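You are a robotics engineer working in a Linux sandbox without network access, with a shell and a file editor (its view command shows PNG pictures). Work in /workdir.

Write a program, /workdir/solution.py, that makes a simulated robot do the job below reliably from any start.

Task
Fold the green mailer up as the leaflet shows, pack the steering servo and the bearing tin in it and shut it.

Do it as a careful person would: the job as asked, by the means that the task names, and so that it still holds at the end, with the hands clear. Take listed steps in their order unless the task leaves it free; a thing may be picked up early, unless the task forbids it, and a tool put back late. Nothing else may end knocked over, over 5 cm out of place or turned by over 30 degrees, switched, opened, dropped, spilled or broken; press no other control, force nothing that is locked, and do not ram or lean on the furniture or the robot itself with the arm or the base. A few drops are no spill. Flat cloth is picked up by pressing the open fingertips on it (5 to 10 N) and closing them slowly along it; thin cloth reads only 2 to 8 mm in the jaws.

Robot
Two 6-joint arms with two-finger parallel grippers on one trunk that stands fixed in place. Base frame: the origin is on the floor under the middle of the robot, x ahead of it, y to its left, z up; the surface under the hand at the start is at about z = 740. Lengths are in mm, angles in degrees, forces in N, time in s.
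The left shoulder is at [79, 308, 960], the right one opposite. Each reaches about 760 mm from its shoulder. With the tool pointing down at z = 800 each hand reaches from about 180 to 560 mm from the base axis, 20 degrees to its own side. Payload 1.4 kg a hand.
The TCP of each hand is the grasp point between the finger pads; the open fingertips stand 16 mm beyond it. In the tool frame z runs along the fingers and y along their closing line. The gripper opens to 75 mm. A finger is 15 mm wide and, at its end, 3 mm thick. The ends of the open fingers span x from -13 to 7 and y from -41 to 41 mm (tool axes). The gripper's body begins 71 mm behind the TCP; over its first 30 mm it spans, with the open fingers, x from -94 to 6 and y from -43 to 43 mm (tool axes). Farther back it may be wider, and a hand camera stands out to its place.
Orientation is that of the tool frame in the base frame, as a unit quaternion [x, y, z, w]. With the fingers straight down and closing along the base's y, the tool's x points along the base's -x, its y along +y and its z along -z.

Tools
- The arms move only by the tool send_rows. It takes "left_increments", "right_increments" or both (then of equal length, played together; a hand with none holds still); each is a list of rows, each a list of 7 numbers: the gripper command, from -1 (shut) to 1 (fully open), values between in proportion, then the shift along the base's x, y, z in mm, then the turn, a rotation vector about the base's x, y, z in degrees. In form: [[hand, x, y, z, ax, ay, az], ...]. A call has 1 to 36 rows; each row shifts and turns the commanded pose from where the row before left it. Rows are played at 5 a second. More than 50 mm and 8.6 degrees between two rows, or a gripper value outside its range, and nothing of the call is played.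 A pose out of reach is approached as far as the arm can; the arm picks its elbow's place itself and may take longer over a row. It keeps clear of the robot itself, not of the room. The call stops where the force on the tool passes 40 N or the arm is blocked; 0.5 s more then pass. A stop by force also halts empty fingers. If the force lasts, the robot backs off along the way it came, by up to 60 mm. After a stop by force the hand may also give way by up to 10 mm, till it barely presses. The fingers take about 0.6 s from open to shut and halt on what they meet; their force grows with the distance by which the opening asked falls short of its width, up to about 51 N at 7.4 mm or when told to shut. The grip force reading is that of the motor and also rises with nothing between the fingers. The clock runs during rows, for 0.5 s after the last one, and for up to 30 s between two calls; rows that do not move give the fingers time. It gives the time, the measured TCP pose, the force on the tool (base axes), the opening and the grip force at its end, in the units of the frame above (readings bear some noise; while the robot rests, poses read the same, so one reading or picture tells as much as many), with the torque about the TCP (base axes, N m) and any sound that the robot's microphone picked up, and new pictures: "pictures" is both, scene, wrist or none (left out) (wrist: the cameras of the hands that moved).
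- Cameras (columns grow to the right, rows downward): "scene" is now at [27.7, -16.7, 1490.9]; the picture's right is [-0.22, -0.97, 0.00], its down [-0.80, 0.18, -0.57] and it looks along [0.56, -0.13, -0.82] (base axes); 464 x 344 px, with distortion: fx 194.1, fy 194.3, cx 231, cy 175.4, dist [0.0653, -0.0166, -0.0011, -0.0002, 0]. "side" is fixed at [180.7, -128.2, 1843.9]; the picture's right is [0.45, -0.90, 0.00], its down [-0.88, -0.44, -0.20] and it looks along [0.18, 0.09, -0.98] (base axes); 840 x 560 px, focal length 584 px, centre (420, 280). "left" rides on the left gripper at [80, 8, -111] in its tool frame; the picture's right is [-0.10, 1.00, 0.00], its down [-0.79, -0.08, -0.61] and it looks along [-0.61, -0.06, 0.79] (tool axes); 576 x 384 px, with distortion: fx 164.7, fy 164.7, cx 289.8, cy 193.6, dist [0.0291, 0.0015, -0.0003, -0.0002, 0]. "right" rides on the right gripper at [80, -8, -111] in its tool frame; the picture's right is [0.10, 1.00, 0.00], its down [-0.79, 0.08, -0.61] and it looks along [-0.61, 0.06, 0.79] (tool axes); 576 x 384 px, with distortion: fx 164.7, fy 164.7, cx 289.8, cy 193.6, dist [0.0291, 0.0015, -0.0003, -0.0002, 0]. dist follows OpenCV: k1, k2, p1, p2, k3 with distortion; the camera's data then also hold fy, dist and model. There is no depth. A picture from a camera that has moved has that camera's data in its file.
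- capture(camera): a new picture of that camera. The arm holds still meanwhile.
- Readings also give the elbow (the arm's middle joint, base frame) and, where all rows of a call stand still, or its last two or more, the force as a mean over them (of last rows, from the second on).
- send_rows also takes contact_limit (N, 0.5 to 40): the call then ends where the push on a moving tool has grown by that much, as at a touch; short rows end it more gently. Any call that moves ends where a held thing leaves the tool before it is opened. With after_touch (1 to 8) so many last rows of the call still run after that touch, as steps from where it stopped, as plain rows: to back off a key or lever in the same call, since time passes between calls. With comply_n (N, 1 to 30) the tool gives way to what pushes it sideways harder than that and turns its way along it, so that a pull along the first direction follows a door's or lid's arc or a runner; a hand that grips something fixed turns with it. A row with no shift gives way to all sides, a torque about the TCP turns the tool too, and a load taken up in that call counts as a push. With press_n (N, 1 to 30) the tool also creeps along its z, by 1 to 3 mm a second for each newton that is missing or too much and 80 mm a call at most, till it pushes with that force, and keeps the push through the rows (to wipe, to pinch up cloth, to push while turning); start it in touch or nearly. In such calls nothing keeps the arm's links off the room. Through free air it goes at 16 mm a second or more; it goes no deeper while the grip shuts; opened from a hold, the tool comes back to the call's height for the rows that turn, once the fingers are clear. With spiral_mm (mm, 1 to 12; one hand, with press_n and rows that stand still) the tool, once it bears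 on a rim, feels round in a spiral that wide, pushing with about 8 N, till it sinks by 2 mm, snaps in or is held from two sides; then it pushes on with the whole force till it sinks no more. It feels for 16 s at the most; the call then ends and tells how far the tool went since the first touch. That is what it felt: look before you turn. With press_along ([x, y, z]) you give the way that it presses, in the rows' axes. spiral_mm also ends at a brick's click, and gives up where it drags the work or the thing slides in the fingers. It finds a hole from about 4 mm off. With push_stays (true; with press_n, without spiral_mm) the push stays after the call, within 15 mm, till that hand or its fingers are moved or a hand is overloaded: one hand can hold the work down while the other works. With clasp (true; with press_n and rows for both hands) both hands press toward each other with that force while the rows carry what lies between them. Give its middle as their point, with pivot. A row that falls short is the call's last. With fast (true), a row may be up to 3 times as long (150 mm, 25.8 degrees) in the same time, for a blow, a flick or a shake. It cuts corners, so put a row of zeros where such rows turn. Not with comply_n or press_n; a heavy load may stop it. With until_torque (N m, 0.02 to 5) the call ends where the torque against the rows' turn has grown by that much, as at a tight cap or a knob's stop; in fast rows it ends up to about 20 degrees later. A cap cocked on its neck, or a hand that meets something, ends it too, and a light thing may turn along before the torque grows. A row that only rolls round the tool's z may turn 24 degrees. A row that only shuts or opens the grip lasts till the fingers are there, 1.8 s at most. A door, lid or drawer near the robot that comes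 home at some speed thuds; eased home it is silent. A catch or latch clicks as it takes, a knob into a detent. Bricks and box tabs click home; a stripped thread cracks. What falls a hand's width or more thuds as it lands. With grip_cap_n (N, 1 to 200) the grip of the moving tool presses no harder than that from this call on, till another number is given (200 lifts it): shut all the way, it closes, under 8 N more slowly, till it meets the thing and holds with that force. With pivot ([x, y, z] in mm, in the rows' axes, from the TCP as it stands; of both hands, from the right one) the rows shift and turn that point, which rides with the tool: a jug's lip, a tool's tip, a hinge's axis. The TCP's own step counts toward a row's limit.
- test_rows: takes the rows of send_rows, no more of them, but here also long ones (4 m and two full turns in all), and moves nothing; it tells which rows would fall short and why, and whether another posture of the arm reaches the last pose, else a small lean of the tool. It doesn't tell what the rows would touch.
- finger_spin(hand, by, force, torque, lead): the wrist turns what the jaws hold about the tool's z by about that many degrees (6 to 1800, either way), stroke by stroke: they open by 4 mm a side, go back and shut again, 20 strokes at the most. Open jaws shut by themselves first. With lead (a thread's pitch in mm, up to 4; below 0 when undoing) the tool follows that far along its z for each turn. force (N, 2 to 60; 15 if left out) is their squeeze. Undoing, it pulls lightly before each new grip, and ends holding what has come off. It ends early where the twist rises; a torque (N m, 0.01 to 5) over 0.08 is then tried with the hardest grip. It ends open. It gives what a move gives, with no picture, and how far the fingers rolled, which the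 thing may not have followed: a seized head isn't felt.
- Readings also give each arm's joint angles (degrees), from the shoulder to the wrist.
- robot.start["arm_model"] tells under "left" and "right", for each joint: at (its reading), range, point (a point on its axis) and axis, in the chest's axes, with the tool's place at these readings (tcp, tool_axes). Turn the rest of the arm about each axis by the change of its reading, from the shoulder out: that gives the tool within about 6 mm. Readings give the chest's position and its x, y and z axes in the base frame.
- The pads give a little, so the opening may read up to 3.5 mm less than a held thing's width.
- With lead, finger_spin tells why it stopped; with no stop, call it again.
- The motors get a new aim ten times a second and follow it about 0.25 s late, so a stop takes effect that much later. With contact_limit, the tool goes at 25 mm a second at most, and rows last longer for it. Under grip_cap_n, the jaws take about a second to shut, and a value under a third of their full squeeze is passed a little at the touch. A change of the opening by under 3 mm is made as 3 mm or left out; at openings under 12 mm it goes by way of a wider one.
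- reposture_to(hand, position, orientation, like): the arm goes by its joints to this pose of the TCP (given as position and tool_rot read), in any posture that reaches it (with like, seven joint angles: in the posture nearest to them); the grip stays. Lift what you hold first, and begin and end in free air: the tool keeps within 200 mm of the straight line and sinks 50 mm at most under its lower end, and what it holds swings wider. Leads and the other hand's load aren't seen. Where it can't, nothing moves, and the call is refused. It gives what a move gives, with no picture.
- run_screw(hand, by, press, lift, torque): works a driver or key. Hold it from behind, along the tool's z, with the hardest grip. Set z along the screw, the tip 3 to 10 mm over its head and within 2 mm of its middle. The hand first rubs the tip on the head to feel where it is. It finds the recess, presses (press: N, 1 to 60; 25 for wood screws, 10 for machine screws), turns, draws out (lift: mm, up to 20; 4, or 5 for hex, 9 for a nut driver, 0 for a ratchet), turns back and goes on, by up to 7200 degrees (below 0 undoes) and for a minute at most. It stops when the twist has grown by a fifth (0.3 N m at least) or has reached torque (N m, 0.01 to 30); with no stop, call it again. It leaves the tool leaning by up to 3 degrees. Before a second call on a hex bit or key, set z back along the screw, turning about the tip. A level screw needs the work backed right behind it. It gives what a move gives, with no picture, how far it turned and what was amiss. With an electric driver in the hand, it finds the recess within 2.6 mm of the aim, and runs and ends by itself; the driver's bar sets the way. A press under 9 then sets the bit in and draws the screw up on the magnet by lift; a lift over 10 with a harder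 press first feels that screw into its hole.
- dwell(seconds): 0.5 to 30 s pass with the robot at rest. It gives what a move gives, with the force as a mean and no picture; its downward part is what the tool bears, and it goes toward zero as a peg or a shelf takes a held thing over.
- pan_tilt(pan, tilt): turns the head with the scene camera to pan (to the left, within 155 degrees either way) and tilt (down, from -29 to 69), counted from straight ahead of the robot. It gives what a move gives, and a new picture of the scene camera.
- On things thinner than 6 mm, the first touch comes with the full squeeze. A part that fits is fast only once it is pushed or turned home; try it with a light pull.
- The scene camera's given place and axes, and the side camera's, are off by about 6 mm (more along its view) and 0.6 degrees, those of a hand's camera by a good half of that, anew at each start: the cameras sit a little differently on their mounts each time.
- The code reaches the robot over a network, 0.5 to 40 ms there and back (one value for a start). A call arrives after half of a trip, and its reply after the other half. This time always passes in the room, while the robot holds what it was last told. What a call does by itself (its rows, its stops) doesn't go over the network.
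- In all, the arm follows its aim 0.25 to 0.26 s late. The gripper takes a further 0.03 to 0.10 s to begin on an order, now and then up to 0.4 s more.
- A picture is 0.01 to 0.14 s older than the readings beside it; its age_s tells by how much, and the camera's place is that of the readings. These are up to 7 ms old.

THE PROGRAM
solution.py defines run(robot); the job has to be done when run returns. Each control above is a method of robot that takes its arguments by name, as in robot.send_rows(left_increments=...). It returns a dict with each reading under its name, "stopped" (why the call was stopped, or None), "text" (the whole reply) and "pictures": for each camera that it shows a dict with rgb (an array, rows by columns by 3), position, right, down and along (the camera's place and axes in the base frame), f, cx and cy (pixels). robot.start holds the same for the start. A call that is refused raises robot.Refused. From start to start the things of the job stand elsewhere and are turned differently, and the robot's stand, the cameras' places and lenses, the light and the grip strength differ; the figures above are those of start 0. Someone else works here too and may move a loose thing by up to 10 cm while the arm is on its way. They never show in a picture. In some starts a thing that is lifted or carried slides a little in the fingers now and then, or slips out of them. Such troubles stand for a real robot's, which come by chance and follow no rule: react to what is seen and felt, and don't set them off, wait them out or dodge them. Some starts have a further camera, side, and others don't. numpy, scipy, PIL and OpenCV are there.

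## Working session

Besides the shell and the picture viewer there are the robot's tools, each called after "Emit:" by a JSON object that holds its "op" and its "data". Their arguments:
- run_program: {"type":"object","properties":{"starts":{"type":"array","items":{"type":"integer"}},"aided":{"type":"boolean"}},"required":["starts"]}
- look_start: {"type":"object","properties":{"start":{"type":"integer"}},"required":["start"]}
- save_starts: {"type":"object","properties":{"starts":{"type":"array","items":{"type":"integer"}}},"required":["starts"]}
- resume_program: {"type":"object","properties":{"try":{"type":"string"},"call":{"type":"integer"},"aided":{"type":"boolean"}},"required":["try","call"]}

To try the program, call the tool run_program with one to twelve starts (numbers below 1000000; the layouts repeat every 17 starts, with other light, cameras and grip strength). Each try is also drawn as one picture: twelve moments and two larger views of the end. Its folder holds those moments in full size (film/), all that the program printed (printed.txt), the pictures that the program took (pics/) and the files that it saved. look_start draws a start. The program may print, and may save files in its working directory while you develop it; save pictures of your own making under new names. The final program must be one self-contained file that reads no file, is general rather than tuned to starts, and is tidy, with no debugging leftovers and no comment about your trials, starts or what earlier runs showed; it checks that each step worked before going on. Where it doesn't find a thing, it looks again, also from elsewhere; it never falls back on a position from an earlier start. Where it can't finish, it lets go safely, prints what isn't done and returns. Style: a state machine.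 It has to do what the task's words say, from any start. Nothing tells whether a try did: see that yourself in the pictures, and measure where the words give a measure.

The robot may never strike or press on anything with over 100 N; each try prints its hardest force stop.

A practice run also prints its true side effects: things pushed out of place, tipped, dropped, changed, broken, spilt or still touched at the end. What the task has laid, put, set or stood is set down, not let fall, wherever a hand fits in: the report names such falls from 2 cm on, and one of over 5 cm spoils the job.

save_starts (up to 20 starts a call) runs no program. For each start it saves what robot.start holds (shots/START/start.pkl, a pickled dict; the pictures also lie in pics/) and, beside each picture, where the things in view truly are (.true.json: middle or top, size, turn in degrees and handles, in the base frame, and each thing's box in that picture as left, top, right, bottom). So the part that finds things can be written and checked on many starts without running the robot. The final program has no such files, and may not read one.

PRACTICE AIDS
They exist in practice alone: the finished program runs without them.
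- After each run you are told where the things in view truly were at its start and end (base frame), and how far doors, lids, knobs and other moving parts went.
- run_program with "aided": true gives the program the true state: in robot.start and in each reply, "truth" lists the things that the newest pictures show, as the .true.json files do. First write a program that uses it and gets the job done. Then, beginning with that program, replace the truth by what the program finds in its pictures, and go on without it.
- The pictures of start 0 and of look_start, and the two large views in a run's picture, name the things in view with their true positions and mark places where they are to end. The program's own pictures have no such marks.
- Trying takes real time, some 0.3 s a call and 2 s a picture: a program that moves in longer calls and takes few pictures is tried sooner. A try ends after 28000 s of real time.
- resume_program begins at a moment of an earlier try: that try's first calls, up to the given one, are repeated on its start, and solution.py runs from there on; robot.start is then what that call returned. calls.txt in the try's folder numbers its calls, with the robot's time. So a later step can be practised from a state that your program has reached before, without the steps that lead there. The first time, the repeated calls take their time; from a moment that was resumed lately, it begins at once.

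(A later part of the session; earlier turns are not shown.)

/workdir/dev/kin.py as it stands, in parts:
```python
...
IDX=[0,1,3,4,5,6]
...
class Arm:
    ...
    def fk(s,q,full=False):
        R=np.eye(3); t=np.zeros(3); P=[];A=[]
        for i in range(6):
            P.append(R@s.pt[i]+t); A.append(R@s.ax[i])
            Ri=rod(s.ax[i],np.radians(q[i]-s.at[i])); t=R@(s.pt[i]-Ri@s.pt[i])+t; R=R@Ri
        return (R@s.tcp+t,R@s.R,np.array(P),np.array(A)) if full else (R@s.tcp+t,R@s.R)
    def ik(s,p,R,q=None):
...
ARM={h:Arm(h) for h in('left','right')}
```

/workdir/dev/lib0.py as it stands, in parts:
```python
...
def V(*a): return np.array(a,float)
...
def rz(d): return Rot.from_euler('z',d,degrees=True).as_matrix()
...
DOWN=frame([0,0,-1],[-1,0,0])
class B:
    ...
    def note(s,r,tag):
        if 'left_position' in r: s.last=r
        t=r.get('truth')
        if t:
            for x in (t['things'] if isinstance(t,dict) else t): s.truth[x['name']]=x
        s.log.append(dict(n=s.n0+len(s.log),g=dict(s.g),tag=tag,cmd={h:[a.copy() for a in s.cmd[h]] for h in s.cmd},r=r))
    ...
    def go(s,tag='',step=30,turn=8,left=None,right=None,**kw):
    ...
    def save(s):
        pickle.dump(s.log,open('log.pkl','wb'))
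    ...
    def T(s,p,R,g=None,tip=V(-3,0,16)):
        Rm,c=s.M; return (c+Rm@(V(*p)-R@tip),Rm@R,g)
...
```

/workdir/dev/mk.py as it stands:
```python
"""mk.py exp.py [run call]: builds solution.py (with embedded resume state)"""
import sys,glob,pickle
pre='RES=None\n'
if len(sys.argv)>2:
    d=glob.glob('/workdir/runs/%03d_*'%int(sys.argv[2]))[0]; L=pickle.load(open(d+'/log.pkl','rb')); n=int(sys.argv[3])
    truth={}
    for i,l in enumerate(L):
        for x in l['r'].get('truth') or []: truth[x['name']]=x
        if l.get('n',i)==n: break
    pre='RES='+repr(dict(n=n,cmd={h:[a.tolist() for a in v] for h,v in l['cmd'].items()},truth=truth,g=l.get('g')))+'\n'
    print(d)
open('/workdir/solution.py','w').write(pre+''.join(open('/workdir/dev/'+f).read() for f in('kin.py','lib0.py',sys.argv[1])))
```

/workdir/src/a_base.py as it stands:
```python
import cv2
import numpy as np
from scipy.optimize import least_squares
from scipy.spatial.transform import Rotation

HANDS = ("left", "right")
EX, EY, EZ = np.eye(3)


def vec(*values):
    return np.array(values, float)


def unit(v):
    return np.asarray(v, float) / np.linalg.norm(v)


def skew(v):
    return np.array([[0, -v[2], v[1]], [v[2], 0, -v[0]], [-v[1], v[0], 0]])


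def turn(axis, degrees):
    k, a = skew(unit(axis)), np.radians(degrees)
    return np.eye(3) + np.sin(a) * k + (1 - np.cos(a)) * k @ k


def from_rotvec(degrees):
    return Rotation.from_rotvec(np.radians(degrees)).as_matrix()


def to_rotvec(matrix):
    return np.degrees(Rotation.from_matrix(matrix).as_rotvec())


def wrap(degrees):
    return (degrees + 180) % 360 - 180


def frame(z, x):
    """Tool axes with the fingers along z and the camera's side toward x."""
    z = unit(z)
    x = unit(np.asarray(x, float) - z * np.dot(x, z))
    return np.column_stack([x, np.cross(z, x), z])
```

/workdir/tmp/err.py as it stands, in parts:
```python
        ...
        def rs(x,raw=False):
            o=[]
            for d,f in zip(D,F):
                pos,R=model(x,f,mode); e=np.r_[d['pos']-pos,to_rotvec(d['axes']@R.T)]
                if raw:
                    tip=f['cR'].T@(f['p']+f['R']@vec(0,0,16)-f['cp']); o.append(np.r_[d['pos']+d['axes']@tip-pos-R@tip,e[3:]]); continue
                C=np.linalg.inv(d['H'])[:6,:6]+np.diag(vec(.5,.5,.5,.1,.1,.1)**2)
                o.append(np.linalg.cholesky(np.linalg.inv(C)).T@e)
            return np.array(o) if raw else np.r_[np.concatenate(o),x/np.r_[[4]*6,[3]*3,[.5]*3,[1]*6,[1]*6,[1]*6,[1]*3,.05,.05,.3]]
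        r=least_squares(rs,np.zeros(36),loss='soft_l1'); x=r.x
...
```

```bash
cd /workdir && cat > tmp/q1.py <<'E'
import sys,pickle; sys.path.insert(0,'dev')
from kin import *
np.set_printoptions(precision=2,suppress=True,linewidth=170)
for run in('010_start15','010_start4'):
    L=pickle.load(open(f'runs/{run}/log.pkl','rb')); last={}
    for l in L:
        for t in l['r'].get('truth') or []:
            if t['name'] in('green mailer','steering servo','bearing tin'):
                k=(tuple(t['centre']),t['yaw'])
                if last.get(t['name'])!=k: print(run,l['n'],t['name'],k,l['r'].get('left_position'),l['r'].get('right_position'))
                last[t['name']]=k
print(L[5]['r']['text'])
print({k:v for k,v in L[5]['r'].items() if k not in('text','pictures','truth')})
E
python3 tmp/q1.py; cat runs/010_start15/printed.txt | tail -5; cat tmp/id.py
```

```text
010_start15 0 green mailer ((364.0, -44.0, 741.0), -73.0) [326.2, 81.4, 952.0] [289.3, -566.2, 956.6]
010_start15 0 steering servo ((481.0, 223.0, 750.0), -75.0) [326.2, 81.4, 952.0] [289.3, -566.2, 956.6]
010_start15 0 bearing tin ((467.0, -410.0, 748.0), -74.0) [326.2, 81.4, 952.0] [289.3, -566.2, 956.6]
010_start4 0 green mailer ((408.0, -49.0, 741.0), -134.0) [310.8, 117.2, 953.1] [302.3, -137.9, 997.8]
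010_start4 0 steering servo ((515.0, 274.0, 750.0), -80.0) [310.8, 117.2, 953.1] [302.3, -137.9, 997.8]
010_start4 0 bearing tin ((532.0, -377.0, 748.0), -70.0) [310.8, 117.2, 953.1] [302.3, -137.9, 997.8]
time: 13.1
left_position: [439.1, -9.2, 810.7]
left_tool_rot: [-0.056, 0.987, -0.1, 0.115]
left_wrist_force: [-4.2, 3.8, 0.6]
left_mean force: [-4.67, 3.51, 0.29]
left_wrist_torque: [0.0, 0.08, -0.08]
left_gripper_width: 74.9
left_grasp_force: 0.0
left_joint angles: [35.5, 46.6, 0.0, 78.5, 37.3, 89.4, 42.1]
left_elbow: [232.0, 176.9, 1141.1]
right_position: [243.4, -448.5, 950.7]
right_tool_rot: [0.003, 1.0, 0.0, -0.008]
right_wrist_force: [-2.6, 1.9, -1.4]
right_mean force: [-2.14, 1.87, -1.67]
right_wrist_torque: [-0.04, 0.06, -0.04]
right_gripper_width: 74.9
right_grasp_force: 0.1
right_joint angles: [-32.9, 1.1, 0.0, 110.3, 69.3, 90.5, -32.7]
right_elbow: [81.0, -313.8, 1224.0]
left joints allow a turn about the tool's z of: [160.0, -70.0]
chest position: [-0.3, 0.0, 960.0]
chest axes: [[1.0, 0.0, 0.0], [0.0, 1.0, 0.0], [0.0, 0.0, 1.0]]
head pan, tilt: [0.9, 61.1]
{'stopped': None, 'time': 13.1, 'left_position': [439.1, -9.2, 810.7], 'left_tool_rot': [-0.056, 0.987, -0.1, 0.115], 'left_wrist_force': [-4.2, 3.8, 0.6], 'left_mean force': [-4.67, 3.51, 0.29], 'left_wrist_torque': [0.0, 0.08, -0.08], 'left_gripper_width': 74.9, 'left_grasp_force': 0.0, 'left_joint angles': [35.5, 46.6, 0.0, 78.5, 37.3, 89.4, 42.1], 'left_elbow': [232.0, 176.9, 1141.1], 'right_position': [243.4, -448.5, 950.7], 'right_tool_rot': [0.003, 1.0, 0.0, -0.008], 'right_wrist_force': [-2.6, 1.9, -1.4], 'right_mean force': [-2.14, 1.87, -1.67], 'right_wrist_torque': [-0.04, 0.06, -0.04], 'right_gripper_width': 74.9, 'right_grasp_force': 0.1, 'right_joint angles': [-32.9, 1.1, 0.0, 110.3, 69.3, 90.5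, -32.7], 'right_elbow': [81.0, -313.8, 1224.0], "left joints allow a turn about the tool's z of": [160.0, -70.0], 'chest position': [-0.3, 0.0, 960.0], 'chest axes': [[1.0, 0.0, 0.0], [0.0, 1.0, 0.0], [0.0, 0.0, 1.0]], 'head pan, tilt': [0.9, 61.1]}
[  73.8 -339.4 2100.8]
import sys,glob,pickle; sys.path.insert(0,'dev')
from kin import *
from scipy.optimize import least_squares
np.set_printoptions(precision=2,suppress=True,linewidth=150)
D=[]
for run,hands,mn,mx in ((2,('left','right'),1,9),(4,('right',),1,99),(4,('left',),14,99)):
    L=pickle.load(open(glob.glob('runs/%03d_*'%run)[0]+'/log.pkl','rb'))
    for h in hands:
        A=ARM[h]
        for l in L[mn:mx]:
            r=l['r']
            if 'time' not in r: continue
            q=np.array(r[h+'_joint angles'])[IDX]
            p=np.array(r[h+'_position']); R=Rot.from_quat(r[h+'_tool_rot']).as_matrix()
            p0,R0,P,Ax=A.fk(q,True)
            qm=A.ik(p,R,q)[0]; qc=A.ik(*l['cmd'][h],q)[0]
            F=np.array(r[h+'_wrist_force']); T=np.array(r[h+'_wrist_torque'])
            D.append((np.radians(qc-qm),np.cross(Ax,p0-P)/1000,Ax,F,T,run,h))
def pred(x,d,mode):
    dq,Jv,Ax=d[:3]; tau=-x[:6]*dq
    J=np.hstack([Jv,Ax*x[6]])
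    w=np.linalg.solve(J.T@J+x[7]**2*np.eye(6),J.T@tau); return np.r_[w[:3],w[3:]*x[6]]
r=least_squares(lambda x:np.concatenate([(pred(x,d,0)-np.r_[d[3],d[4]])*[1,1,1,8,8,8] for d in D]),[80,80,80,10,10,10,.2,.02],loss='soft_l1')
print(r.x,r.fun.reshape(-1,6).std(0))
for d in D[16::3]: print(d[5:],np.degrees(d[0]),pred(r.x,d,0),d[3],d[4])
```

```bash
cd /workdir && python3 tmp/err.py; python3 tmp/id.py; python3 - <<'E'
import pickle,numpy as np
for n in range(17):
    s=pickle.load(open(f'shots/{n}/start.pkl','rb'))
    m=s['arm_model']
    print(n,s['chest position'],np.round(s['chest axes'][0],3),m['left']['point'][0],m['right']['point'][0],m['right']['axis'][0],s['head pan, tilt'],s['pictures']['scene']['position'])
print(s['text'])
E
```

```text
010_start4 left 22     tip/rot sd [0.7  0.95 0.87 0.12 0.15 0.17]
010_start4 left 22 g   tip/rot sd [0.61 0.88 0.73 0.1  0.14 0.17]
010_start4 left 22 gb  tip/rot sd [0.52 0.9  0.72 0.1  0.12 0.15]
010_start4 left 22 gbd tip/rot sd [0.34 0.64 0.55 0.06 0.09 0.08]
   off [-0.35 -1.04  0.62 -2.59 -1.17 -2.03] cam [-1.18  2.24 -0.29  0.08  0.02 -0.07] 
   g [-0.    0.08 -0.    0.16  0.11  0.02] b [-0.   -0.06  0.04  1.01  0.03  0.42] d [-0.21 -0.07 -0.05 -0.06 -0.09 -0.09] base [-5.04  0.71  0.09  0.07 -0.51  0.18]
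010_start4 right 22     tip/rot sd [0.64 0.81 0.82 0.16 0.16 0.17]
010_start4 right 22 g   tip/rot sd [0.57 0.75 0.6  0.13 0.12 0.16]
010_start4 right 22 gb  tip/rot sd [0.57 0.72 0.62 0.14 0.12 0.15]
010_start4 right 22 gbd tip/rot sd [0.45 0.58 0.49 0.11 0.09 0.1 ]
   off [-0.06 -1.05  0.67 -0.91 -0.12  1.96] cam [-4.17  0.52 -1.23 -0.04 -0.11  0.02] 
   g [ 0.    0.08 -0.03  0.38 -0.38  0.  ] b [ 0.   -0.06  0.04  0.07  0.03  0.03] d [-0.18 -0.06 -0.04 -0.08 -0.07 -0.09] base [-0.88 -0.69 -0.03 -0.09 -0.35 -0.01]
010_start15 left 22     tip/rot sd [0.71 0.65 0.55 0.14 0.12 0.18]
010_start15 left 22 g   tip/rot sd [0.65 0.56 0.45 0.13 0.08 0.19]
010_start15 left 22 gb  tip/rot sd [0.7  0.58 0.54 0.12 0.07 0.16]
010_start15 left 22 gbd tip/rot sd [0.53 0.55 0.52 0.09 0.07 0.12]
   off [ 0.34 -0.59  0.23 -1.35 -0.16 -1.51] cam [-2.71 -1.43 -2.06 -0.05 -0.2   0.09] 
   g [-0.    0.07  0.03  0.14 -0.36  0.03] b [-0.   -0.04  0.01 -0.15  0.07  0.84] d [-0.16 -0.07 -0.04 -0.06 -0.02 -0.09] base [-0.69  0.27  0.07  0.06 -0.26  0.14]
010_start15 right 22     tip/rot sd [0.91 1.08 0.82 0.18 0.14 0.17]
010_start15 right 22 g   tip/rot sd [0.67 1.06 0.73 0.18 0.12 0.17]
010_start15 right 22 gb  tip/rot sd [0.66 1.09 0.75 0.16 0.12 0.16]
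010_start15 right 22 gbd tip/rot sd [0.4  0.8  0.52 0.15 0.1  0.09]
   off [-1.06 -0.69  0.61  5.96 -1.31  0.74] cam [ 1.04  0.73 -0.47 -0.21 -0.1  -0.04] 
   g [ 0.    0.05  0.09  0.35 -0.65  0.  ] b [ 0.   -0.04  0.04  0.    0.11  0.09] d [-0.23 -0.1  -0.03 -0.07 -0.08 -0.06] base [26.08  0.47 -0.9  -0.02 -0.2   0.49]
[ -3.6   -1.18   0.04   3.67   2.17   1.02 373.36  26.81] [3.01 2.06 3.06 0.31 0.23 0.25]
(4, 'right') [ 0.13 -0.28 -0.55 -0.21  0.34  0.48] [-0.    0.    0.    0.01  0.    0.01] [ 1.6 -0.8  0.5] [0.04 0.04 0.02]
(4, 'right') [ 0.31  1.06 -1.    0.71  0.41 -2.78] [-0.    0.   -0.    0.02  0.   -0.01] [-3.6 -3.  -0.3] [ 0.04 -0.01 -0.04]
(4, 'right') [-0.27 -1.08  1.14  0.22 -0.39  1.1 ] [-0.   -0.    0.   -0.01 -0.01  0.  ] [4.3 2.5 0.7] [ 0.   -0.03  0.01]
(4, 'right') [-0.28  1.67 -0.17 -1.53 -0.83 -0.62] [ 0.   -0.    0.   -0.02  0.05 -0.  ] [ 0.3 -0.4  0.8] [-0.04  0.03 -0.03]
(4, 'right') [ 0.44 -1.35  0.69  1.31 -1.64  0.76] [-0.    0.   -0.   -0.06 -0.03  0.01] [ 4.1 -0.7 -0.9] [-0.14 -0.06  0.07]
(4, 'right') [ 0.14 -1.35  0.37 -0.55 -0.13  0.5 ] [-0.   -0.    0.   -0.01  0.    0.01] [ 4.6 -0.1 -2.1] [-0.01  0.03  0.06]
(4, 'right') [-0.19  1.66 -1.73  1.01 -0.92 -0.57] [ 0.    0.   -0.   -0.04 -0.   -0.01] [-4.7  1.8  0.8] [-0.07 -0.01 -0.03]
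(4, 'left') [ 0.23  3.16  0.69 -1.72  0.79  2.9 ] [ 0.    0.    0.    0.04  0.04 -0.04] [-1.6  1.2  6.6] [ 0.06  0.02 -0.04]
(4, 'left') [ 0.22  2.84  0.69 -0.92  1.05  2.81] [ 0.    0.   -0.    0.02  0.03 -0.04] [-1.6  1.4  7.1] [ 0.03  0.02 -0.03]
(4, 'left') [ 0.24  2.78  0.65 -0.74  1.13  2.79] [ 0.    0.   -0.    0.02  0.03 -0.04] [-2.1  2.7  7.2] [0.03 0.01 0.03]
0 [0.1, -0.1, 960.2] [1. 0. 0.] [60.0, 300.0, -40.9] [60.0, -300.0, -40.9] [0.0, 0.0, 1.0] [-12.8, 54.9] [  27.7  -16.7 1490.9]
1 [-0.0, -0.1, 960.1] [1. 0. 0.] [60.0, 300.0, -40.9] [60.0, -300.0, -40.9] [0.0, 0.0, 1.0] [-8.3, 59.6] [  23.4  -10.1 1485. ]
2 [0.2, -0.0, 960.0] [1. 0. 0.] [60.0, 300.0, -40.9] [60.0, -300.0, -40.9] [0.0, 0.0, 1.0] [8.2, 59.8] [  23.1   10.  1484.6]
3 [0.1, -0.1, 959.9] [1. 0. 0.] [60.0, 300.0, -40.9] [60.0, -300.0, -40.9] [0.0, 0.0, 1.0] [7.6, 65.4] [  16.     8.3 1478.2]
4 [-0.3, 0.0, 960.0] [1. 0. 0.] [60.0, 300.0, -40.9] [60.0, -300.0, -40.9] [0.0, 0.0, 1.0] [0.9, 61.1] [2.2200e+01 1.0000e+00 1.4831e+03]
5 [0.0, 0.1, 960.1] [1. 0. 0.] [60.0, 300.0, -40.9] [60.0, -300.0, -40.9] [0.0, 0.0, 1.0] [7.8, 68.6] [  11.8    8.  1474.8]
6 [0.1, -0.1, 960.1] [1. 0. 0.] [60.0, 300.0, -40.9] [60.0, -300.0, -40.9] [0.0, 0.0, 1.0] [-2.2, 58.7] [  25.1   -2.7 1486. ]
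7 [0.0, -0.2, 959.9] [1. 0. 0.] [60.0, 300.0, -40.9] [60.0, -300.0, -40.9] [0.0, 0.0, 1.0] [11.2, 59.3] [  23.1   13.7 1485.3]
8 [-0.1, -0.1, 960.0] [1. 0. 0.] [60.0, 300.0, -40.9] [60.0, -300.0, -40.9] [0.0, 0.0, 1.0] [-13.1, 61.6] [  19.8  -15.4 1482.5]
9 [0.1, -0.0, 960.1] [1. 0. 0.] [60.0, 300.0, -40.9] [60.0, -300.0, -40.9] [0.0, 0.0, 1.0] [-8.7, 54.5] [  29.1  -11.5 1491.4]
10 [-0.0, -0.1, 960.1] [1. 0. 0.] [60.0, 300.0, -40.9] [60.0, -300.0, -40.9] [0.0, 0.0, 1.0] [0.8, 51.1] [3.370e+01 1.100e+00 1.496e+03]
11 [0.1, -0.1, 960.1] [1. 0. 0.] [60.0, 300.0, -40.9] [60.0, -300.0, -40.9] [0.0, 0.0, 1.0] [15.9, 65.9] [  13.6   17.  1477.7]
12 [0.1, 0.0, 960.0] [1. 0. 0.] [60.0, 300.0, -40.9] [60.0, -300.0, -40.9] [0.0, 0.0, 1.0] [-10.7, 60.9] [  21.3  -12.7 1483.4]
13 [-0.0, 0.1, 960.1] [1. 0. 0.] [60.0, 300.0, -40.9] [60.0, -300.0, -40.9] [0.0, 0.0, 1.0] [3.5, 67.1] [  14.2    3.7 1476.4]
14 [0.1, -0.0, 960.0] [1. 0. 0.] [60.0, 300.0, -40.9] [60.0, -300.0, -40.9] [0.0, 0.0, 1.0] [10.3, 63.1] [  18.5   11.7 1480.8]
15 [0.2, 0.1, 959.9] [1. 0. 0.] [60.0, 300.0, -40.9] [60.0, -300.0, -40.9] [0.0, 0.0, 1.0] [-12.8, 62.3] [  19.1  -14.7 1481.7]
16 [-0.1, -0.1, 960.0] [1. 0. 0.] [60.0, 300.0, -40.9] [60.0, -300.0, -40.9] [0.0, 0.0, 1.0] [-6.2, 70.0] [  10.    -6.1 1473.5]
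time: 0.0
left_position: [356.5, 173.7, 952.6]
left_tool_rot: [0.004, 1.0, 0.004, 0.006]
left_wrist_force: [0.0, 0.1, 0.3]
left_wrist_torque: [-0.02, -0.04, -0.03]
left_gripper_width: 75.0
left_grasp_force: 0.1
left_joint angles: [20.7, 19.8, 0.0, 87.3, 72.4, 90.7, 20.3]
left_elbow: [163.0, 261.0, 1208.2]
right_position: [359.6, -161.2, 951.9]
right_tool_rot: [-0.003, 1.0, 0.005, 0.001]
right_wrist_force: [0.1, 0.5, -0.4]
right_wrist_torque: [-0.02, 0.02, 0.01]
right_gripper_width: 75.0
right_grasp_force: 0.1
right_joint angles: [21.8, 21.7, 0.0, 85.0, 73.0, 89.4, 21.5]
right_elbow: [168.9, -256.0, 1205.0]
chest position: [-0.1, -0.1, 960.0]
chest axes: [[1.0, 0.0, 0.0], [0.0, 1.0, 0.0], [0.0, 0.0, 1.0]]
head pan, tilt: [-6.2, 70.0]
```

```bash
cd /workdir && sed -i 's/\[1\]\*3,.05,.05,.3\]/[30]*3,.05,.05,.3]/' tmp/err.py && python3 tmp/err.py | grep -v -e ' g  ' -e ' gb '; cat > tmp/id2.py <<'E'
import sys,glob,pickle; sys.path.insert(0,'dev')
from kin import *
from scipy.optimize import least_squares
np.set_printoptions(precision=2,suppress=True,linewidth=150)
D=[]
for run in ('010_start4','010_start15'):
    L=pickle.load(open(f'runs/{run}/log.pkl','rb'))
    for l in L:
        if l['tag']!='cal': continue
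        r=l['r']; h,=r['pictures']; A=ARM[h]
        q=np.array(r[h+'_joint angles'])[IDX]
        p=np.array(r[h+'_position']); R=Rot.from_quat(r[h+'_tool_rot']).as_matrix()
        p0,R0,P,Ax=A.fk(q,True)
        qm=A.ik(p,R,q)[0]; qc=A.ik(*l['cmd'][h],q)[0]
        F=np.array(r.get(h+'_mean force',r[h+'_wrist_force'])); T=np.array(r[h+'_wrist_torque'])
        D.append((qc-qm,np.cross(Ax,p0-P)/1000@F,Ax@T,np.cross(Ax,p0-P)/1000,Ax,F,T))
dq,tf,tt=[np.array([d[i] for d in D]) for i in range(3)]
for j in range(6):
    print(j,'dq pct',np.percentile(dq[:,j],[0,10,30,50,70,90,100]),'corr',np.corrcoef(dq[:,j],tf[:,j]+tt[:,j])[0,1].round(2),'K',np.polyfit(np.radians(dq[:,j]),tf[:,j]+tt[:,j],1),np.polyfit(np.radians(dq[:,j]),tt[:,j],1))
def pred(x,d):
    tau=-x[:6]*np.radians(d[0]); Jv,Ax=d[3:5]
    J=np.hstack([Jv,Ax*x[6]])
    w=np.linalg.solve(J.T@J+x[7]**2*np.eye(6),J.T@tau); return np.r_[w[:3],w[3:]*x[6]]
r=least_squares(lambda x:np.concatenate([(pred(x,d)-np.r_[d[5],d[6]])*[1,1,1,8,8,8] for d in D]),[80,80,80,10,10,10,.2,.02],loss='soft_l1')
print(r.x,r.fun.reshape(-1,6).std(0))
E
python3 tmp/id2.py
```

```text
010_start4 left 22     tip/rot sd [0.75 0.97 0.82 0.12 0.15 0.17]
010_start4 left 22 gbd tip/rot sd [0.35 0.64 0.57 0.06 0.09 0.09]
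   off [-0.57 -0.64  0.24 -2.7  -1.14 -2.09] cam [-1.19  2.21  0.11  0.09  0.04 -0.08] 
   g [0.   0.05 0.04 0.16 0.05 0.02] b [-0.   -0.04  0.02  0.95  0.02  0.39] d [-0.2  -0.07 -0.05 -0.05 -0.09 -0.09] base [-7.37  0.23  1.18  0.11 -0.41  0.01]
010_start4 right 22     tip/rot sd [0.65 0.84 0.69 0.16 0.15 0.16]
010_start4 right 22 gbd tip/rot sd [0.41 0.66 0.47 0.12 0.09 0.1 ]
   off [-0.08 -0.98  0.4  -0.87 -0.12  1.95] cam [-4.14  0.53 -0.86 -0.04 -0.11  0.02] 
   g [-0.    0.07 -0.03  0.36 -0.46 -0.01] b [-0.   -0.06  0.02  0.08 -0.   -0.09] d [-0.19 -0.06 -0.03 -0.08 -0.08 -0.1 ] base [-2.7  -1.48 -1.21 -0.19 -0.14 -0.  ]
010_start15 left 22     tip/rot sd [0.78 0.68 0.46 0.14 0.12 0.18]
010_start15 left 22 gbd tip/rot sd [0.55 0.57 0.52 0.08 0.07 0.12]
   off [ 0.15 -0.47  0.05 -1.38 -0.12 -1.57] cam [-2.71 -1.42 -1.8  -0.04 -0.18  0.08] 
   g [-0.    0.06  0.04  0.16 -0.49  0.03] b [-0.   -0.03  0.   -0.15  0.08  0.83] d [-0.16 -0.07 -0.04 -0.07 -0.02 -0.09] base [-2.52 -0.37  0.05  0.08 -0.18  0.  ]
010_start15 right 22     tip/rot sd [0.85 1.07 0.83 0.17 0.14 0.17]
010_start15 right 22 gbd tip/rot sd [0.36 0.81 0.47 0.14 0.12 0.09]
   off [-0.51 -1.37  1.19  6.36 -1.3   0.81] cam [ 1.06  0.68 -1.06 -0.24 -0.1  -0.04] 
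   g [-0.    0.09 -0.04  0.53 -0.7   0.  ] b [-0.   -0.08  0.07 -0.01  0.12  0.08] d [-0.23 -0.13 -0.04 -0.08 -0.09 -0.06] base [29.72 -1.96 -3.91 -0.03 -0.21  0.01]
0 dq pct [-0.54 -0.42 -0.21  0.03  0.19  0.45  0.63] corr -0.27 K [-15.09  -0.03] [1.27 0.  ]
1 dq pct [-1.73 -1.4  -1.14  0.73  1.06  1.49  2.09] corr 0.67 K [15.4   0.16] [-1.27  0.  ]
2 dq pct [-2.57 -1.49 -0.98 -0.26  0.53  1.    1.78] corr -0.85 K [-66.34  -0.02] [1.87 0.01]
3 dq pct [-1.82 -1.22 -0.75  0.15  0.73  1.05  2.05] corr 0.52 K [30.92  0.19] [-2.7 -0. ]
4 dq pct [-1.28 -0.89 -0.65  0.32  0.68  0.88  1.39] corr -0.14 K [-1.17  0.01] [-3.8  0. ]
5 dq pct [-1.23 -0.95 -0.63  0.39  0.62  0.97  1.32] corr -0.34 K [-2.92  0.  ] [-2.5  0. ]
[  6.62   5.8    4.56  30.73  34.15  27.59 245.47 686.58] [3.5  2.72 0.82 0.17 0.22 0.2 ]
```

```bash
cd /workdir && cat >> tmp/id2.py <<'E'
F=np.array([d[5] for d in D]); T=np.array([d[6] for d in D])
def reg(G,Y,name):
    A=np.concatenate(G); k=np.linalg.lstsq(A,Y.ravel(),rcond=None)[0]; print(name,k,(A@k-Y.ravel()).reshape(len(Y),-1).std(0),Y.std(0))
reg([-np.linalg.pinv(d[3])*np.radians(d[0]) for d in D],F,'pinv')
reg([-np.linalg.inv(np.hstack([d[3],d[4]]))[:3]*np.radians(d[0]) for d in D],F,'full')
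reg([-np.linalg.inv(np.hstack([d[3],d[4]]))[3:]*np.radians(d[0]) for d in D],T,'fullT')
reg([-d[3].T*np.radians(d[0])*1000 for d in D],F,'cart')
reg([-d[4].T*np.radians(d[0]) for d in D],T,'cartT')
reg([-np.linalg.pinv(d[3])*np.tanh(d[0]*3) for d in D],F,'pinv sign')
for d in D[:14]: print(d[0],d[5],d[6],d[3].T@np.radians(d[0])*1000)
E
python3 tmp/id2.py | tail -20
```

```text
pinv [ 15.36  16.66 111.66  13.85  -5.82   1.04] [1.82 1.47 0.68] [3.5  2.72 0.82]
full [12.35 33.36 12.58  1.82  6.87  0.37] [1.31 1.11 0.67] [3.5  2.72 0.82]
fullT [ 0.86  0.61 -0.44  1.73  3.16  2.1 ] [0.03 0.03 0.03] [0.05 0.05 0.04]
cart [ 0.06  0.18  0.49 -0.1  -0.08  0.04] [2.25 1.75 1.24] [3.5  2.72 0.82]
cartT [0.82 0.57 0.45 2.87 3.84 2.85] [0.02 0.03 0.03] [0.05 0.05 0.04]
pinv sign [ 0.04  0.26  2.22  0.1  -0.19  0.29] [1.47 1.39 0.63] [3.5  2.72 0.82]
[-0.08  1.52 -1.57  0.91  0.81  0.08] [-2.71  3.91 -0.63] [-0.06  0.01 -0.03] [ 3.52  0.19 -4.  ]
[-0.35  1.21 -1.11  0.8  -0.93 -0.93] [-4.71  4.17 -0.78] [ 0.   -0.07  0.07] [ 0.92  0.01 -3.35]
[-0.33  1.06  1.02 -0.85  0.71  0.47] [-0.03 -0.01  1.63] [-0.01  0.05 -0.02] [ -1.15   5.46 -11.83]
[ 0.22  1.08 -0.69 -1.19  0.81  0.4 ] [-4.67  3.51  0.29] [ 0.    0.08 -0.08] [ 5.27 -3.44 -5.05]
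[ 0.26  1.32 -1.03  1.05 -0.63  0.66] [-5.16  3.77  0.21] [ 0.01 -0.06  0.01] [-3.9  -2.73 -6.27]
[ 0.08 -1.73  0.94 -1.3   0.26 -1.07] [ 4.32 -4.38 -0.73] [0.   0.1  0.03] [ 2.79 -2.45 12.55]
[ 0.02  0.83 -0.08 -0.23  0.99  0.53] [-3.33  6.14 -0.46] [-0.06  0.04 -0.04] [ 1.55  1.5  -5.15]
[-0.15 -1.29  0.27 -0.28 -0.87  0.42] [ 5.4  -1.33 -0.43] [ 0.07  0.04 -0.05] [ 1.41 -1.91  9.57]
[-0.08  0.62 -0.17  0.16  0.53 -0.91] [-6.56  3.98 -0.75] [-0.05  0.03  0.03] [ 0.94  2.79 -4.27]
[-0.09 -1.69  1.22 -1.22  0.75 -1.23] [ 3.25 -2.99 -0.97] [-0.01  0.07  0.05] [3.79 1.32 5.24]
[-0.42 -1.31  0.53 -0.62 -0.66  0.68] [ 4.34 -1.67 -0.01] [ 0.11  0.01 -0.04] [1.75 0.23 8.03]
[-0.22  1.51 -1.64  1.04  0.62 -1.07] [-5.25  5.4  -0.19] [-0.05 -0.04  0.07] [ 3.14  3.12 -4.6 ]
[-0.54 -1.55  0.44 -0.42  0.81 -0.95] [ 4.62 -4.08 -0.37] [-0.02  0.03  0.06] [ 6.2   3.98 10.33]
[-0.35 -1.37  0.56 -0.74 -0.64  0.34] [ 2.86 -3.75 -0.26] [ 0.05  0.   -0.07] [ 1.79 -1.6   6.43]
```

```bash
cd /workdir && cat > tmp/id3.py <<'E'
import sys,glob,pickle; sys.path.insert(0,'dev')
from kin import *
np.set_printoptions(precision=2,suppress=True,linewidth=170)
D=[]
for run in (2,3,4,5,7,8,9):
    L=pickle.load(open(glob.glob('runs/%03d_*'%run)[0]+'/log.pkl','rb'))
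    for l in L[1:]:
      for h in ('right',):
        r=l['r']; A=ARM[h]
        if 'time' not in r: continue
        q=np.array(r[h+'_joint angles'])[IDX]
        p=np.array(r[h+'_position']); R=Rot.from_quat(r[h+'_tool_rot']).as_matrix()
        p0,R0,P,Ax=A.fk(q,True)
        qm=A.ik(p,R,q)[0]; qc=A.ik(*l['cmd'][h],q)[0]
        F=np.array(r.get(h+'_mean force',r[h+'_wrist_force'])); T=np.array(r[h+'_wrist_torque'])
        if np.linalg.norm(F)>8: print(run,l.get('n'),l['tag'],qc-qm,np.cross(Ax,p0-P)/1000@F+Ax@T,F)
E
python3 tmp/id3.py | head -40
```

```text
3 None up [  3.36  17.71 -30.54  17.35  -4.97   2.  ] [ 1.02  0.86  1.87  1.75 -0.01 -0.07] [-9.4  1.8 -1.1]
3 None dwell [  2.8   16.23 -27.43  12.63  -3.8    0.56] [ 0.82  1.    2.06  1.77 -0.1   0.14] [-7.91  1.51  0.24]
4 None slide [ 2.27  0.81  1.31 -0.46 -1.99  1.35] [-3.26 -2.95 -3.04 -1.05  0.81 -0.26] [ 5.1 -8.5  5.3]
5 None up [ 0.23  2.89 -4.21 11.35 -1.92  0.35] [ 1.36  0.81  1.79  0.84  0.18 -0.3 ] [-7.9  2.7 -2.3]
5 None slide [ 1.64  0.16  1.64 -2.91 -1.12  0.5 ] [-2.65 -2.64 -2.43 -0.74  0.46 -0.04] [ 5.6 -6.4  4.1]
5 None slide [ 2.55  0.58  1.95 -2.1  -1.81  1.02] [-3.54 -3.45 -2.96 -0.75  0.64 -0.13] [ 6.2 -8.8  6. ]
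5 None slide [ 3.07  1.01  2.51 -1.49 -3.19  1.62] [-4.1  -3.8  -3.54 -1.13  0.91 -0.23] [  7.5 -10.    6.1]
5 None slide [ 3.68  1.6   2.42 -1.06 -4.81  1.85] [-4.91 -4.47 -3.7  -0.9   1.25 -0.25] [  6.8 -12.2   8.3]
5 None lift [ 3.52  1.    1.86  0.67 -5.08  1.93] [-4.65 -3.36 -3.4  -1.27  1.32 -0.39] [  7.2 -11.5   5. ]
5 None lift [ 3.44  0.09  1.87  1.67 -5.72  2.45] [-4.69 -2.6  -3.19 -1.53  1.48 -0.47] [  7.5 -11.5   2.7]
5 None lift [ 3.39 -0.59  1.53  3.03 -6.56  2.76] [-4.68 -1.49 -2.91 -1.93  1.72 -0.56] [  8.  -11.3  -0.7]
5 None lift [ 3.35 -1.47  1.64  3.92 -7.39  2.95] [-4.8  -0.83 -2.5  -1.93  1.9  -0.58] [  7.4 -11.6  -2.2]
5 None lift [ 3.23 -1.29  1.49  4.34 -7.45  2.68] [-4.11 -0.68 -1.87 -1.49  1.74 -0.58] [  5.2 -10.2  -1.5]
7 16 lift [ 3.45 -1.03  1.74  3.69 -7.62  3.07] [-4.66 -1.47 -2.6  -1.63  1.78 -0.58] [  7.  -11.4   0.2]
7 17 lift [ 3.69 -0.73  1.85  3.21 -7.65  3.13] [-4.96 -2.   -3.2  -1.87  1.76 -0.59] [  8.5 -11.9   1.1]
7 18 lift [ 3.82 -0.42  1.9   2.87 -7.8   3.13] [-5.31 -1.81 -2.85 -1.64  1.95 -0.57] [  7.5 -12.9   1.2]
7 19 lift [ 3.87  0.1   1.81  2.6  -7.92  2.78] [-5.15 -2.72 -3.21 -1.4   1.72 -0.46] [  7.5 -12.4   4. ]
7 20 lift [ 3.45  1.81  2.73 -0.75 -7.33  1.72] [-4.02 -4.54 -3.45 -0.46  1.03 -0.16] [ 5.6 -9.7 10.6]
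8 28 push [ 1.54  1.1   1.86 -3.4  -1.04  0.06] [-1.97 -3.4  -2.74 -0.38  0.    0.04] [ 5.6 -4.1  7.7]
9 54 push [ 1.66  2.14  1.61 -4.94 -1.4   0.61] [-1.43 -2.37 -0.63  0.79  0.07  0.17] [-0.2 -4.3  7.6]
```

```bash
cd /workdir && cat > dev/e5.py <<'E'
def run(robot):
    b=B(robot)
    rng=np.random.default_rng(int(robot.start['left_position'][0]))
    try:
        b.quiet=1
        b.go('park',left=[([300,300,900],DOWN,-1)],right=[([300,-300,900],DOWN,-1)])
        def jgo(tag,Q,n,**kw):
            k={}
            for h in Q:
                q0=ARM[h].ik(*b.cmd[h],V(*b.last[h+'_joint angles'])[IDX])[0]
                k[h]=[ARM[h].fk(q0+(Q[h]-q0)*(i+1)/n)+(None,1) for i in range(n)]
            b.go(tag,**k,**kw)
        for i in range(8):
            Q={}
            for h,s in(('left',1),('right',-1)):
                while 1:
                    z=unit([rng.uniform(-.1,.7),rng.uniform(-.9,.2)*s,-1]); a=rng.uniform(-40,100)*-s
                    R=frame(z,rz(a)@V(-1,0,0)); p=V(rng.uniform(260,500),rng.uniform(150,260)*s,rng.uniform(830,900))
                    q,e,m=ARM[h].ik(p,R)
                    if e<.1 and m>12: break
                Q[h]=q
            b.go('far',**{h:[ARM[h].fk(Q[h])] for h in Q})
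            for k in range(3):
                d={h:rng.choice([-1,1],6) for h in Q}
                for a,n in((4,4),(1,1),(.5,1)):
                    Q={h:Q[h]+d[h]*a for h in Q}; jgo('j%g'%a,Q,n)
                b.note(robot.dwell(seconds=1),'dwell')
                for a in(-1,-1,-1,-1):
                    Q={h:Q[h]+d[h]*a for h in Q}; jgo('rev',Q,1)
    finally: b.save()
E
python3 dev/mk.py e5.py
```

```text
(no output)
```

Emit:
{"op": "run_program", "data": {"starts": [15,4]}}

```text
start 15: the program ran to its end; ended at 201 s after 201 calls; force stops 0; side effects: none; picture: runs/011_start15/film.png
truly, at the start (base frame, mm): green mailer middle [364.0, -44.0, 741.0], turned -73.0 degrees; steering servo middle [481.0, 223.0, 750.0], turned -75.0 degrees; green mailer inside top [367.0, -43.0, 743.0], turned -73.0 degrees; bearing tin middle [467.0, -410.0, 748.0], turned -74.0 degrees; green mailer left outer wall middle [328.0, 71.0, 741.0], turned to -0.0 degrees (shut 90.0, open 0.0); green mailer left wall top middle [318.0, 102.0, 741.0], turned to 0.0 degrees (shut 90.0, open 0.0); green mailer left inner wall middle [308.0, 133.0, 741.0], turned to 0.0 degrees (shut 90.0, open 0.0); green mailer left back ear middle [409.0, 86.0, 741.0], turned to 0.0 degrees (shut 90.0, open 0.0); green mailer left front ear middle [252.0, 37.0, 741.0], turned to -0.0 degrees (shut 90.0, open 0.0); green mailer back wall middle [443.0, -19.0, 741.0], turned to -0.0 degrees (shut 90.0, open 0.0); green mailer front wall middle [284.0, -69.0, 741.0], turned to 0.0 degrees (shut 90.0, open 0.0); green mailer left lid wing middle [492.0, 102.0, 741.0], turned to 0.0 degrees (shut 90.0, open 0.0); green mailer lid middle [521.0, 5.0, 741.0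], turned to -0.0 degrees (shut 90.0, open 0.0); green mailer right outer wall middle [400.0, -159.0, 741.0], turned to -0.0 degrees (shut 90.0, open 0.0); green mailer right back ear middle [475.0, -126.0, 741.0], turned to 0.0 degrees (shut 90.0, open 0.0); green mailer right front ear middle [318.0, -175.0, 741.0], turned to -0.0 degrees (shut 90.0, open 0.0)
truly, at the end (base frame, mm): green mailer middle [364.0, -44.0, 741.0], turned -73.0 degrees; steering servo middle [481.0, 223.0, 750.0], turned -75.0 degrees; green mailer inside top [367.0, -43.0, 743.0], turned -73.0 degrees; bearing tin middle [467.0, -410.0, 748.0], turned -74.0 degrees; green mailer right inner wall middle [419.0, -221.0, 741.0], turned to 0.0 degrees (shut 90.0, open 0.0); green mailer right wall top middle [409.0, -191.0, 741.0], turned to 0.0 degrees (shut 90.0, open 0.0); green mailer right outer wall middle [400.0, -159.0, 741.0], turned to -0.0 degrees (shut 90.0, open 0.0); green mailer right back ear middle [475.0, -126.0, 741.0], turned to 0.0 degrees (shut 90.0, open 0.0); green mailer right front ear middle [318.0, -175.0, 741.0], turned to -0.0 degrees (shut 90.0, open 0.0); green mailer right lid wing middle [552.0, -91.0, 741.0], turned to 0.0 degrees (shut 90.0, open 0.0); green mailer left inner wall middle [308.0, 133.0, 741.0], turned to 0.0 degrees (shut 90.0, open 0.0); green mailer back wall middle [443.0, -19.0, 741.0], turned to -0.0 degrees (shut 90.0, open 0.0); green mailer left wall top middle [318.0, 102.0, 741.0], turned to 0.0 degrees (shut 90.0, open 0.0); green mailer front wall middle [284.0, -69.0, 741.0], turned to 0.0 degrees (shut 90.0, open 0.0); green mailer left back ear middle [409.0, 86.0, 741.0], turned to 0.0 degrees (shut 90.0, open 0.0);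 green mailer left outer wall middle [328.0, 71.0, 741.0], turned to -0.0 degrees (shut 90.0, open 0.0)
truly, parts that move: green mailer left outer wall turns from 90 (shut) to 0 (open) degrees: -0 at the start, -0 to -0 on the way, -0 at the end; green mailer left wall top turns from 90 (shut) to 0 (open) degrees: 0 at the start, 0 to 0 on the way, 0 at the end; green mailer left inner wall turns from 90 (shut) to 0 (open) degrees: 0 at the start, 0 to 0 on the way, 0 at the end; green mailer left back ear turns from 90 (shut) to 0 (open) degrees: 0 at the start, 0 to 0 on the way, 0 at the end; green mailer left front ear turns from 90 (shut) to 0 (open) degrees: -0 at the start, -0 to -0 on the way, -0 at the end; green mailer back wall turns from 90 (shut) to 0 (open) degrees: -0 at the start, -0 to -0 on the way, -0 at the end; green mailer front wall turns from 90 (shut) to 0 (open) degrees: 0 at the start, 0 to 0 on the way, 0 at the end; green mailer left lid wing turns from 90 (shut) to 0 (open) degrees: 0 at the start, 0 to 0 on the way, 0 at the end

start 4: the program ran to its end; ended at 194 s after 201 calls; force stops 0; side effects: none; picture: runs/011_start4/film.png
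truly, at the start (base frame, mm): green mailer middle [408.0, -49.0, 741.0], turned -134.0 degrees; steering servo middle [515.0, 274.0, 750.0], turned -80.0 degrees; green mailer inside top [411.0, -52.0, 743.0], turned -134.0 degrees; bearing tin middle [532.0, -377.0, 748.0], turned -70.0 degrees; green mailer front wall middle [349.0, 9.0, 741.0], turned to 0.0 degrees (shut 90.0, open 0.0); green mailer left front ear middle [427.0, 88.0, 741.0], turned to -0.0 degrees (shut 90.0, open 0.0); green mailer right outer wall middle [325.0, -135.0, 741.0], turned to -0.0 degrees (shut 90.0, open 0.0); green mailer right wall top middle [302.0, -159.0, 741.0], turned to -0.0 degrees (shut 90.0, open 0.0); green mailer right inner wall middle [279.0, -182.0, 741.0], turned to 0.0 degrees (shut 90.0, open 0.0); green mailer right front ear middle [272.0, -72.0, 741.0], turned to -0.0 degrees (shut 90.0, open 0.0); green mailer right back ear middle [390.0, -186.0, 741.0], turned to 0.0 degrees (shut 90.0, open 0.0); green mailer left outer wall middle [492.0, 37.0, 741.0], turned to -0.0 degrees (shut 90.0, open 0.0); green mailer left wall top middle [515.0, 61.0, 741.0], turned to 0.0 degrees (shut 90.0, open 0.0); green mailer back wall middle [469.0, -107.0, 741.0], turned to -0.0 degrees (shut 90.0, open 0.0); green mailer left inner wall middle [538.0, 84.0, 741.0], turned to 0.0 degrees (shut 90.0, open 0.0); green mailer right lid wing middle [457.0, -237.0, 741.0], turned to 0.0 degrees (shut 90.0, open 0.0)
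truly, at the end (base frame, mm): green mailer middle [408.0, -49.0, 741.0], turned -134.0 degrees; steering servo middle [515.0, 274.0, 750.0], turned -80.0 degrees; green mailer inside top [411.0, -52.0, 743.0], turned -134.0 degrees; bearing tin middle [532.0, -377.0, 748.0], turned -70.0 degrees; green mailer right back ear middle [390.0, -186.0, 741.0], turned to 0.0 degrees (shut 90.0, open 0.0); green mailer right outer wall middle [325.0, -135.0, 741.0], turned to -0.0 degrees (shut 90.0, open 0.0); green mailer right wall top middle [302.0, -159.0, 741.0], turned to -0.0 degrees (shut 90.0, open 0.0); green mailer right inner wall middle [279.0, -182.0, 741.0], turned to 0.0 degrees (shut 90.0, open 0.0); green mailer right lid wing middle [457.0, -237.0, 741.0], turned to 0.0 degrees (shut 90.0, open 0.0); green mailer right front ear middle [272.0, -72.0, 741.0], turned to -0.0 degrees (shut 90.0, open 0.0); green mailer back wall middle [469.0, -107.0, 741.0], turned to -0.0 degrees (shut 90.0, open 0.0); green mailer lid middle [527.0, -164.0, 741.0], turned to -0.0 degrees (shut 90.0, open 0.0); green mailer front wall middle [349.0, 9.0, 741.0], turned to 0.0 degrees (shut 90.0, open 0.0); green mailer left front ear middle [427.0, 88.0, 741.0], turned to -0.0 degrees (shut 90.0, open 0.0); green mailer tuck flap middle [583.0, -219.0, 741.0], turned to -0.0 degrees (shut 90.0, open 0.0); green mailer left back ear middle [545.0, -26.0, 741.0], turned to 0.0 degrees (shut 90.0, open 0.0)
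truly, parts that move: green mailer front wall turns from 90 (shut) to 0 (open) degrees: 0 at the start, 0 to 0 on the way, 0 at the end; green mailer left front ear turns from 90 (shut) to 0 (open) degrees: -0 at the start, -0 to -0 on the way, -0 at the end; green mailer right outer wall turns from 90 (shut) to 0 (open) degrees: -0 at the start, -0 to -0 on the way, -0 at the end; green mailer right wall top turns from 90 (shut) to 0 (open) degrees: -0 at the start, -0 to -0 on the way, -0 at the end; green mailer right inner wall turns from 90 (shut) to 0 (open) degrees: 0 at the start, 0 to 0 on the way, 0 at the end; green mailer right front ear turns from 90 (shut) to 0 (open) degrees: -0 at the start, -0 to -0 on the way, -0 at the end; green mailer right back ear turns from 90 (shut) to 0 (open) degrees: 0 at the start, 0 to 0 on the way, 0 at the end; green mailer left outer wall turns from 90 (shut) to 0 (open) degrees: -0 at the start, -0 to -0 on the way, -0 at the end
```

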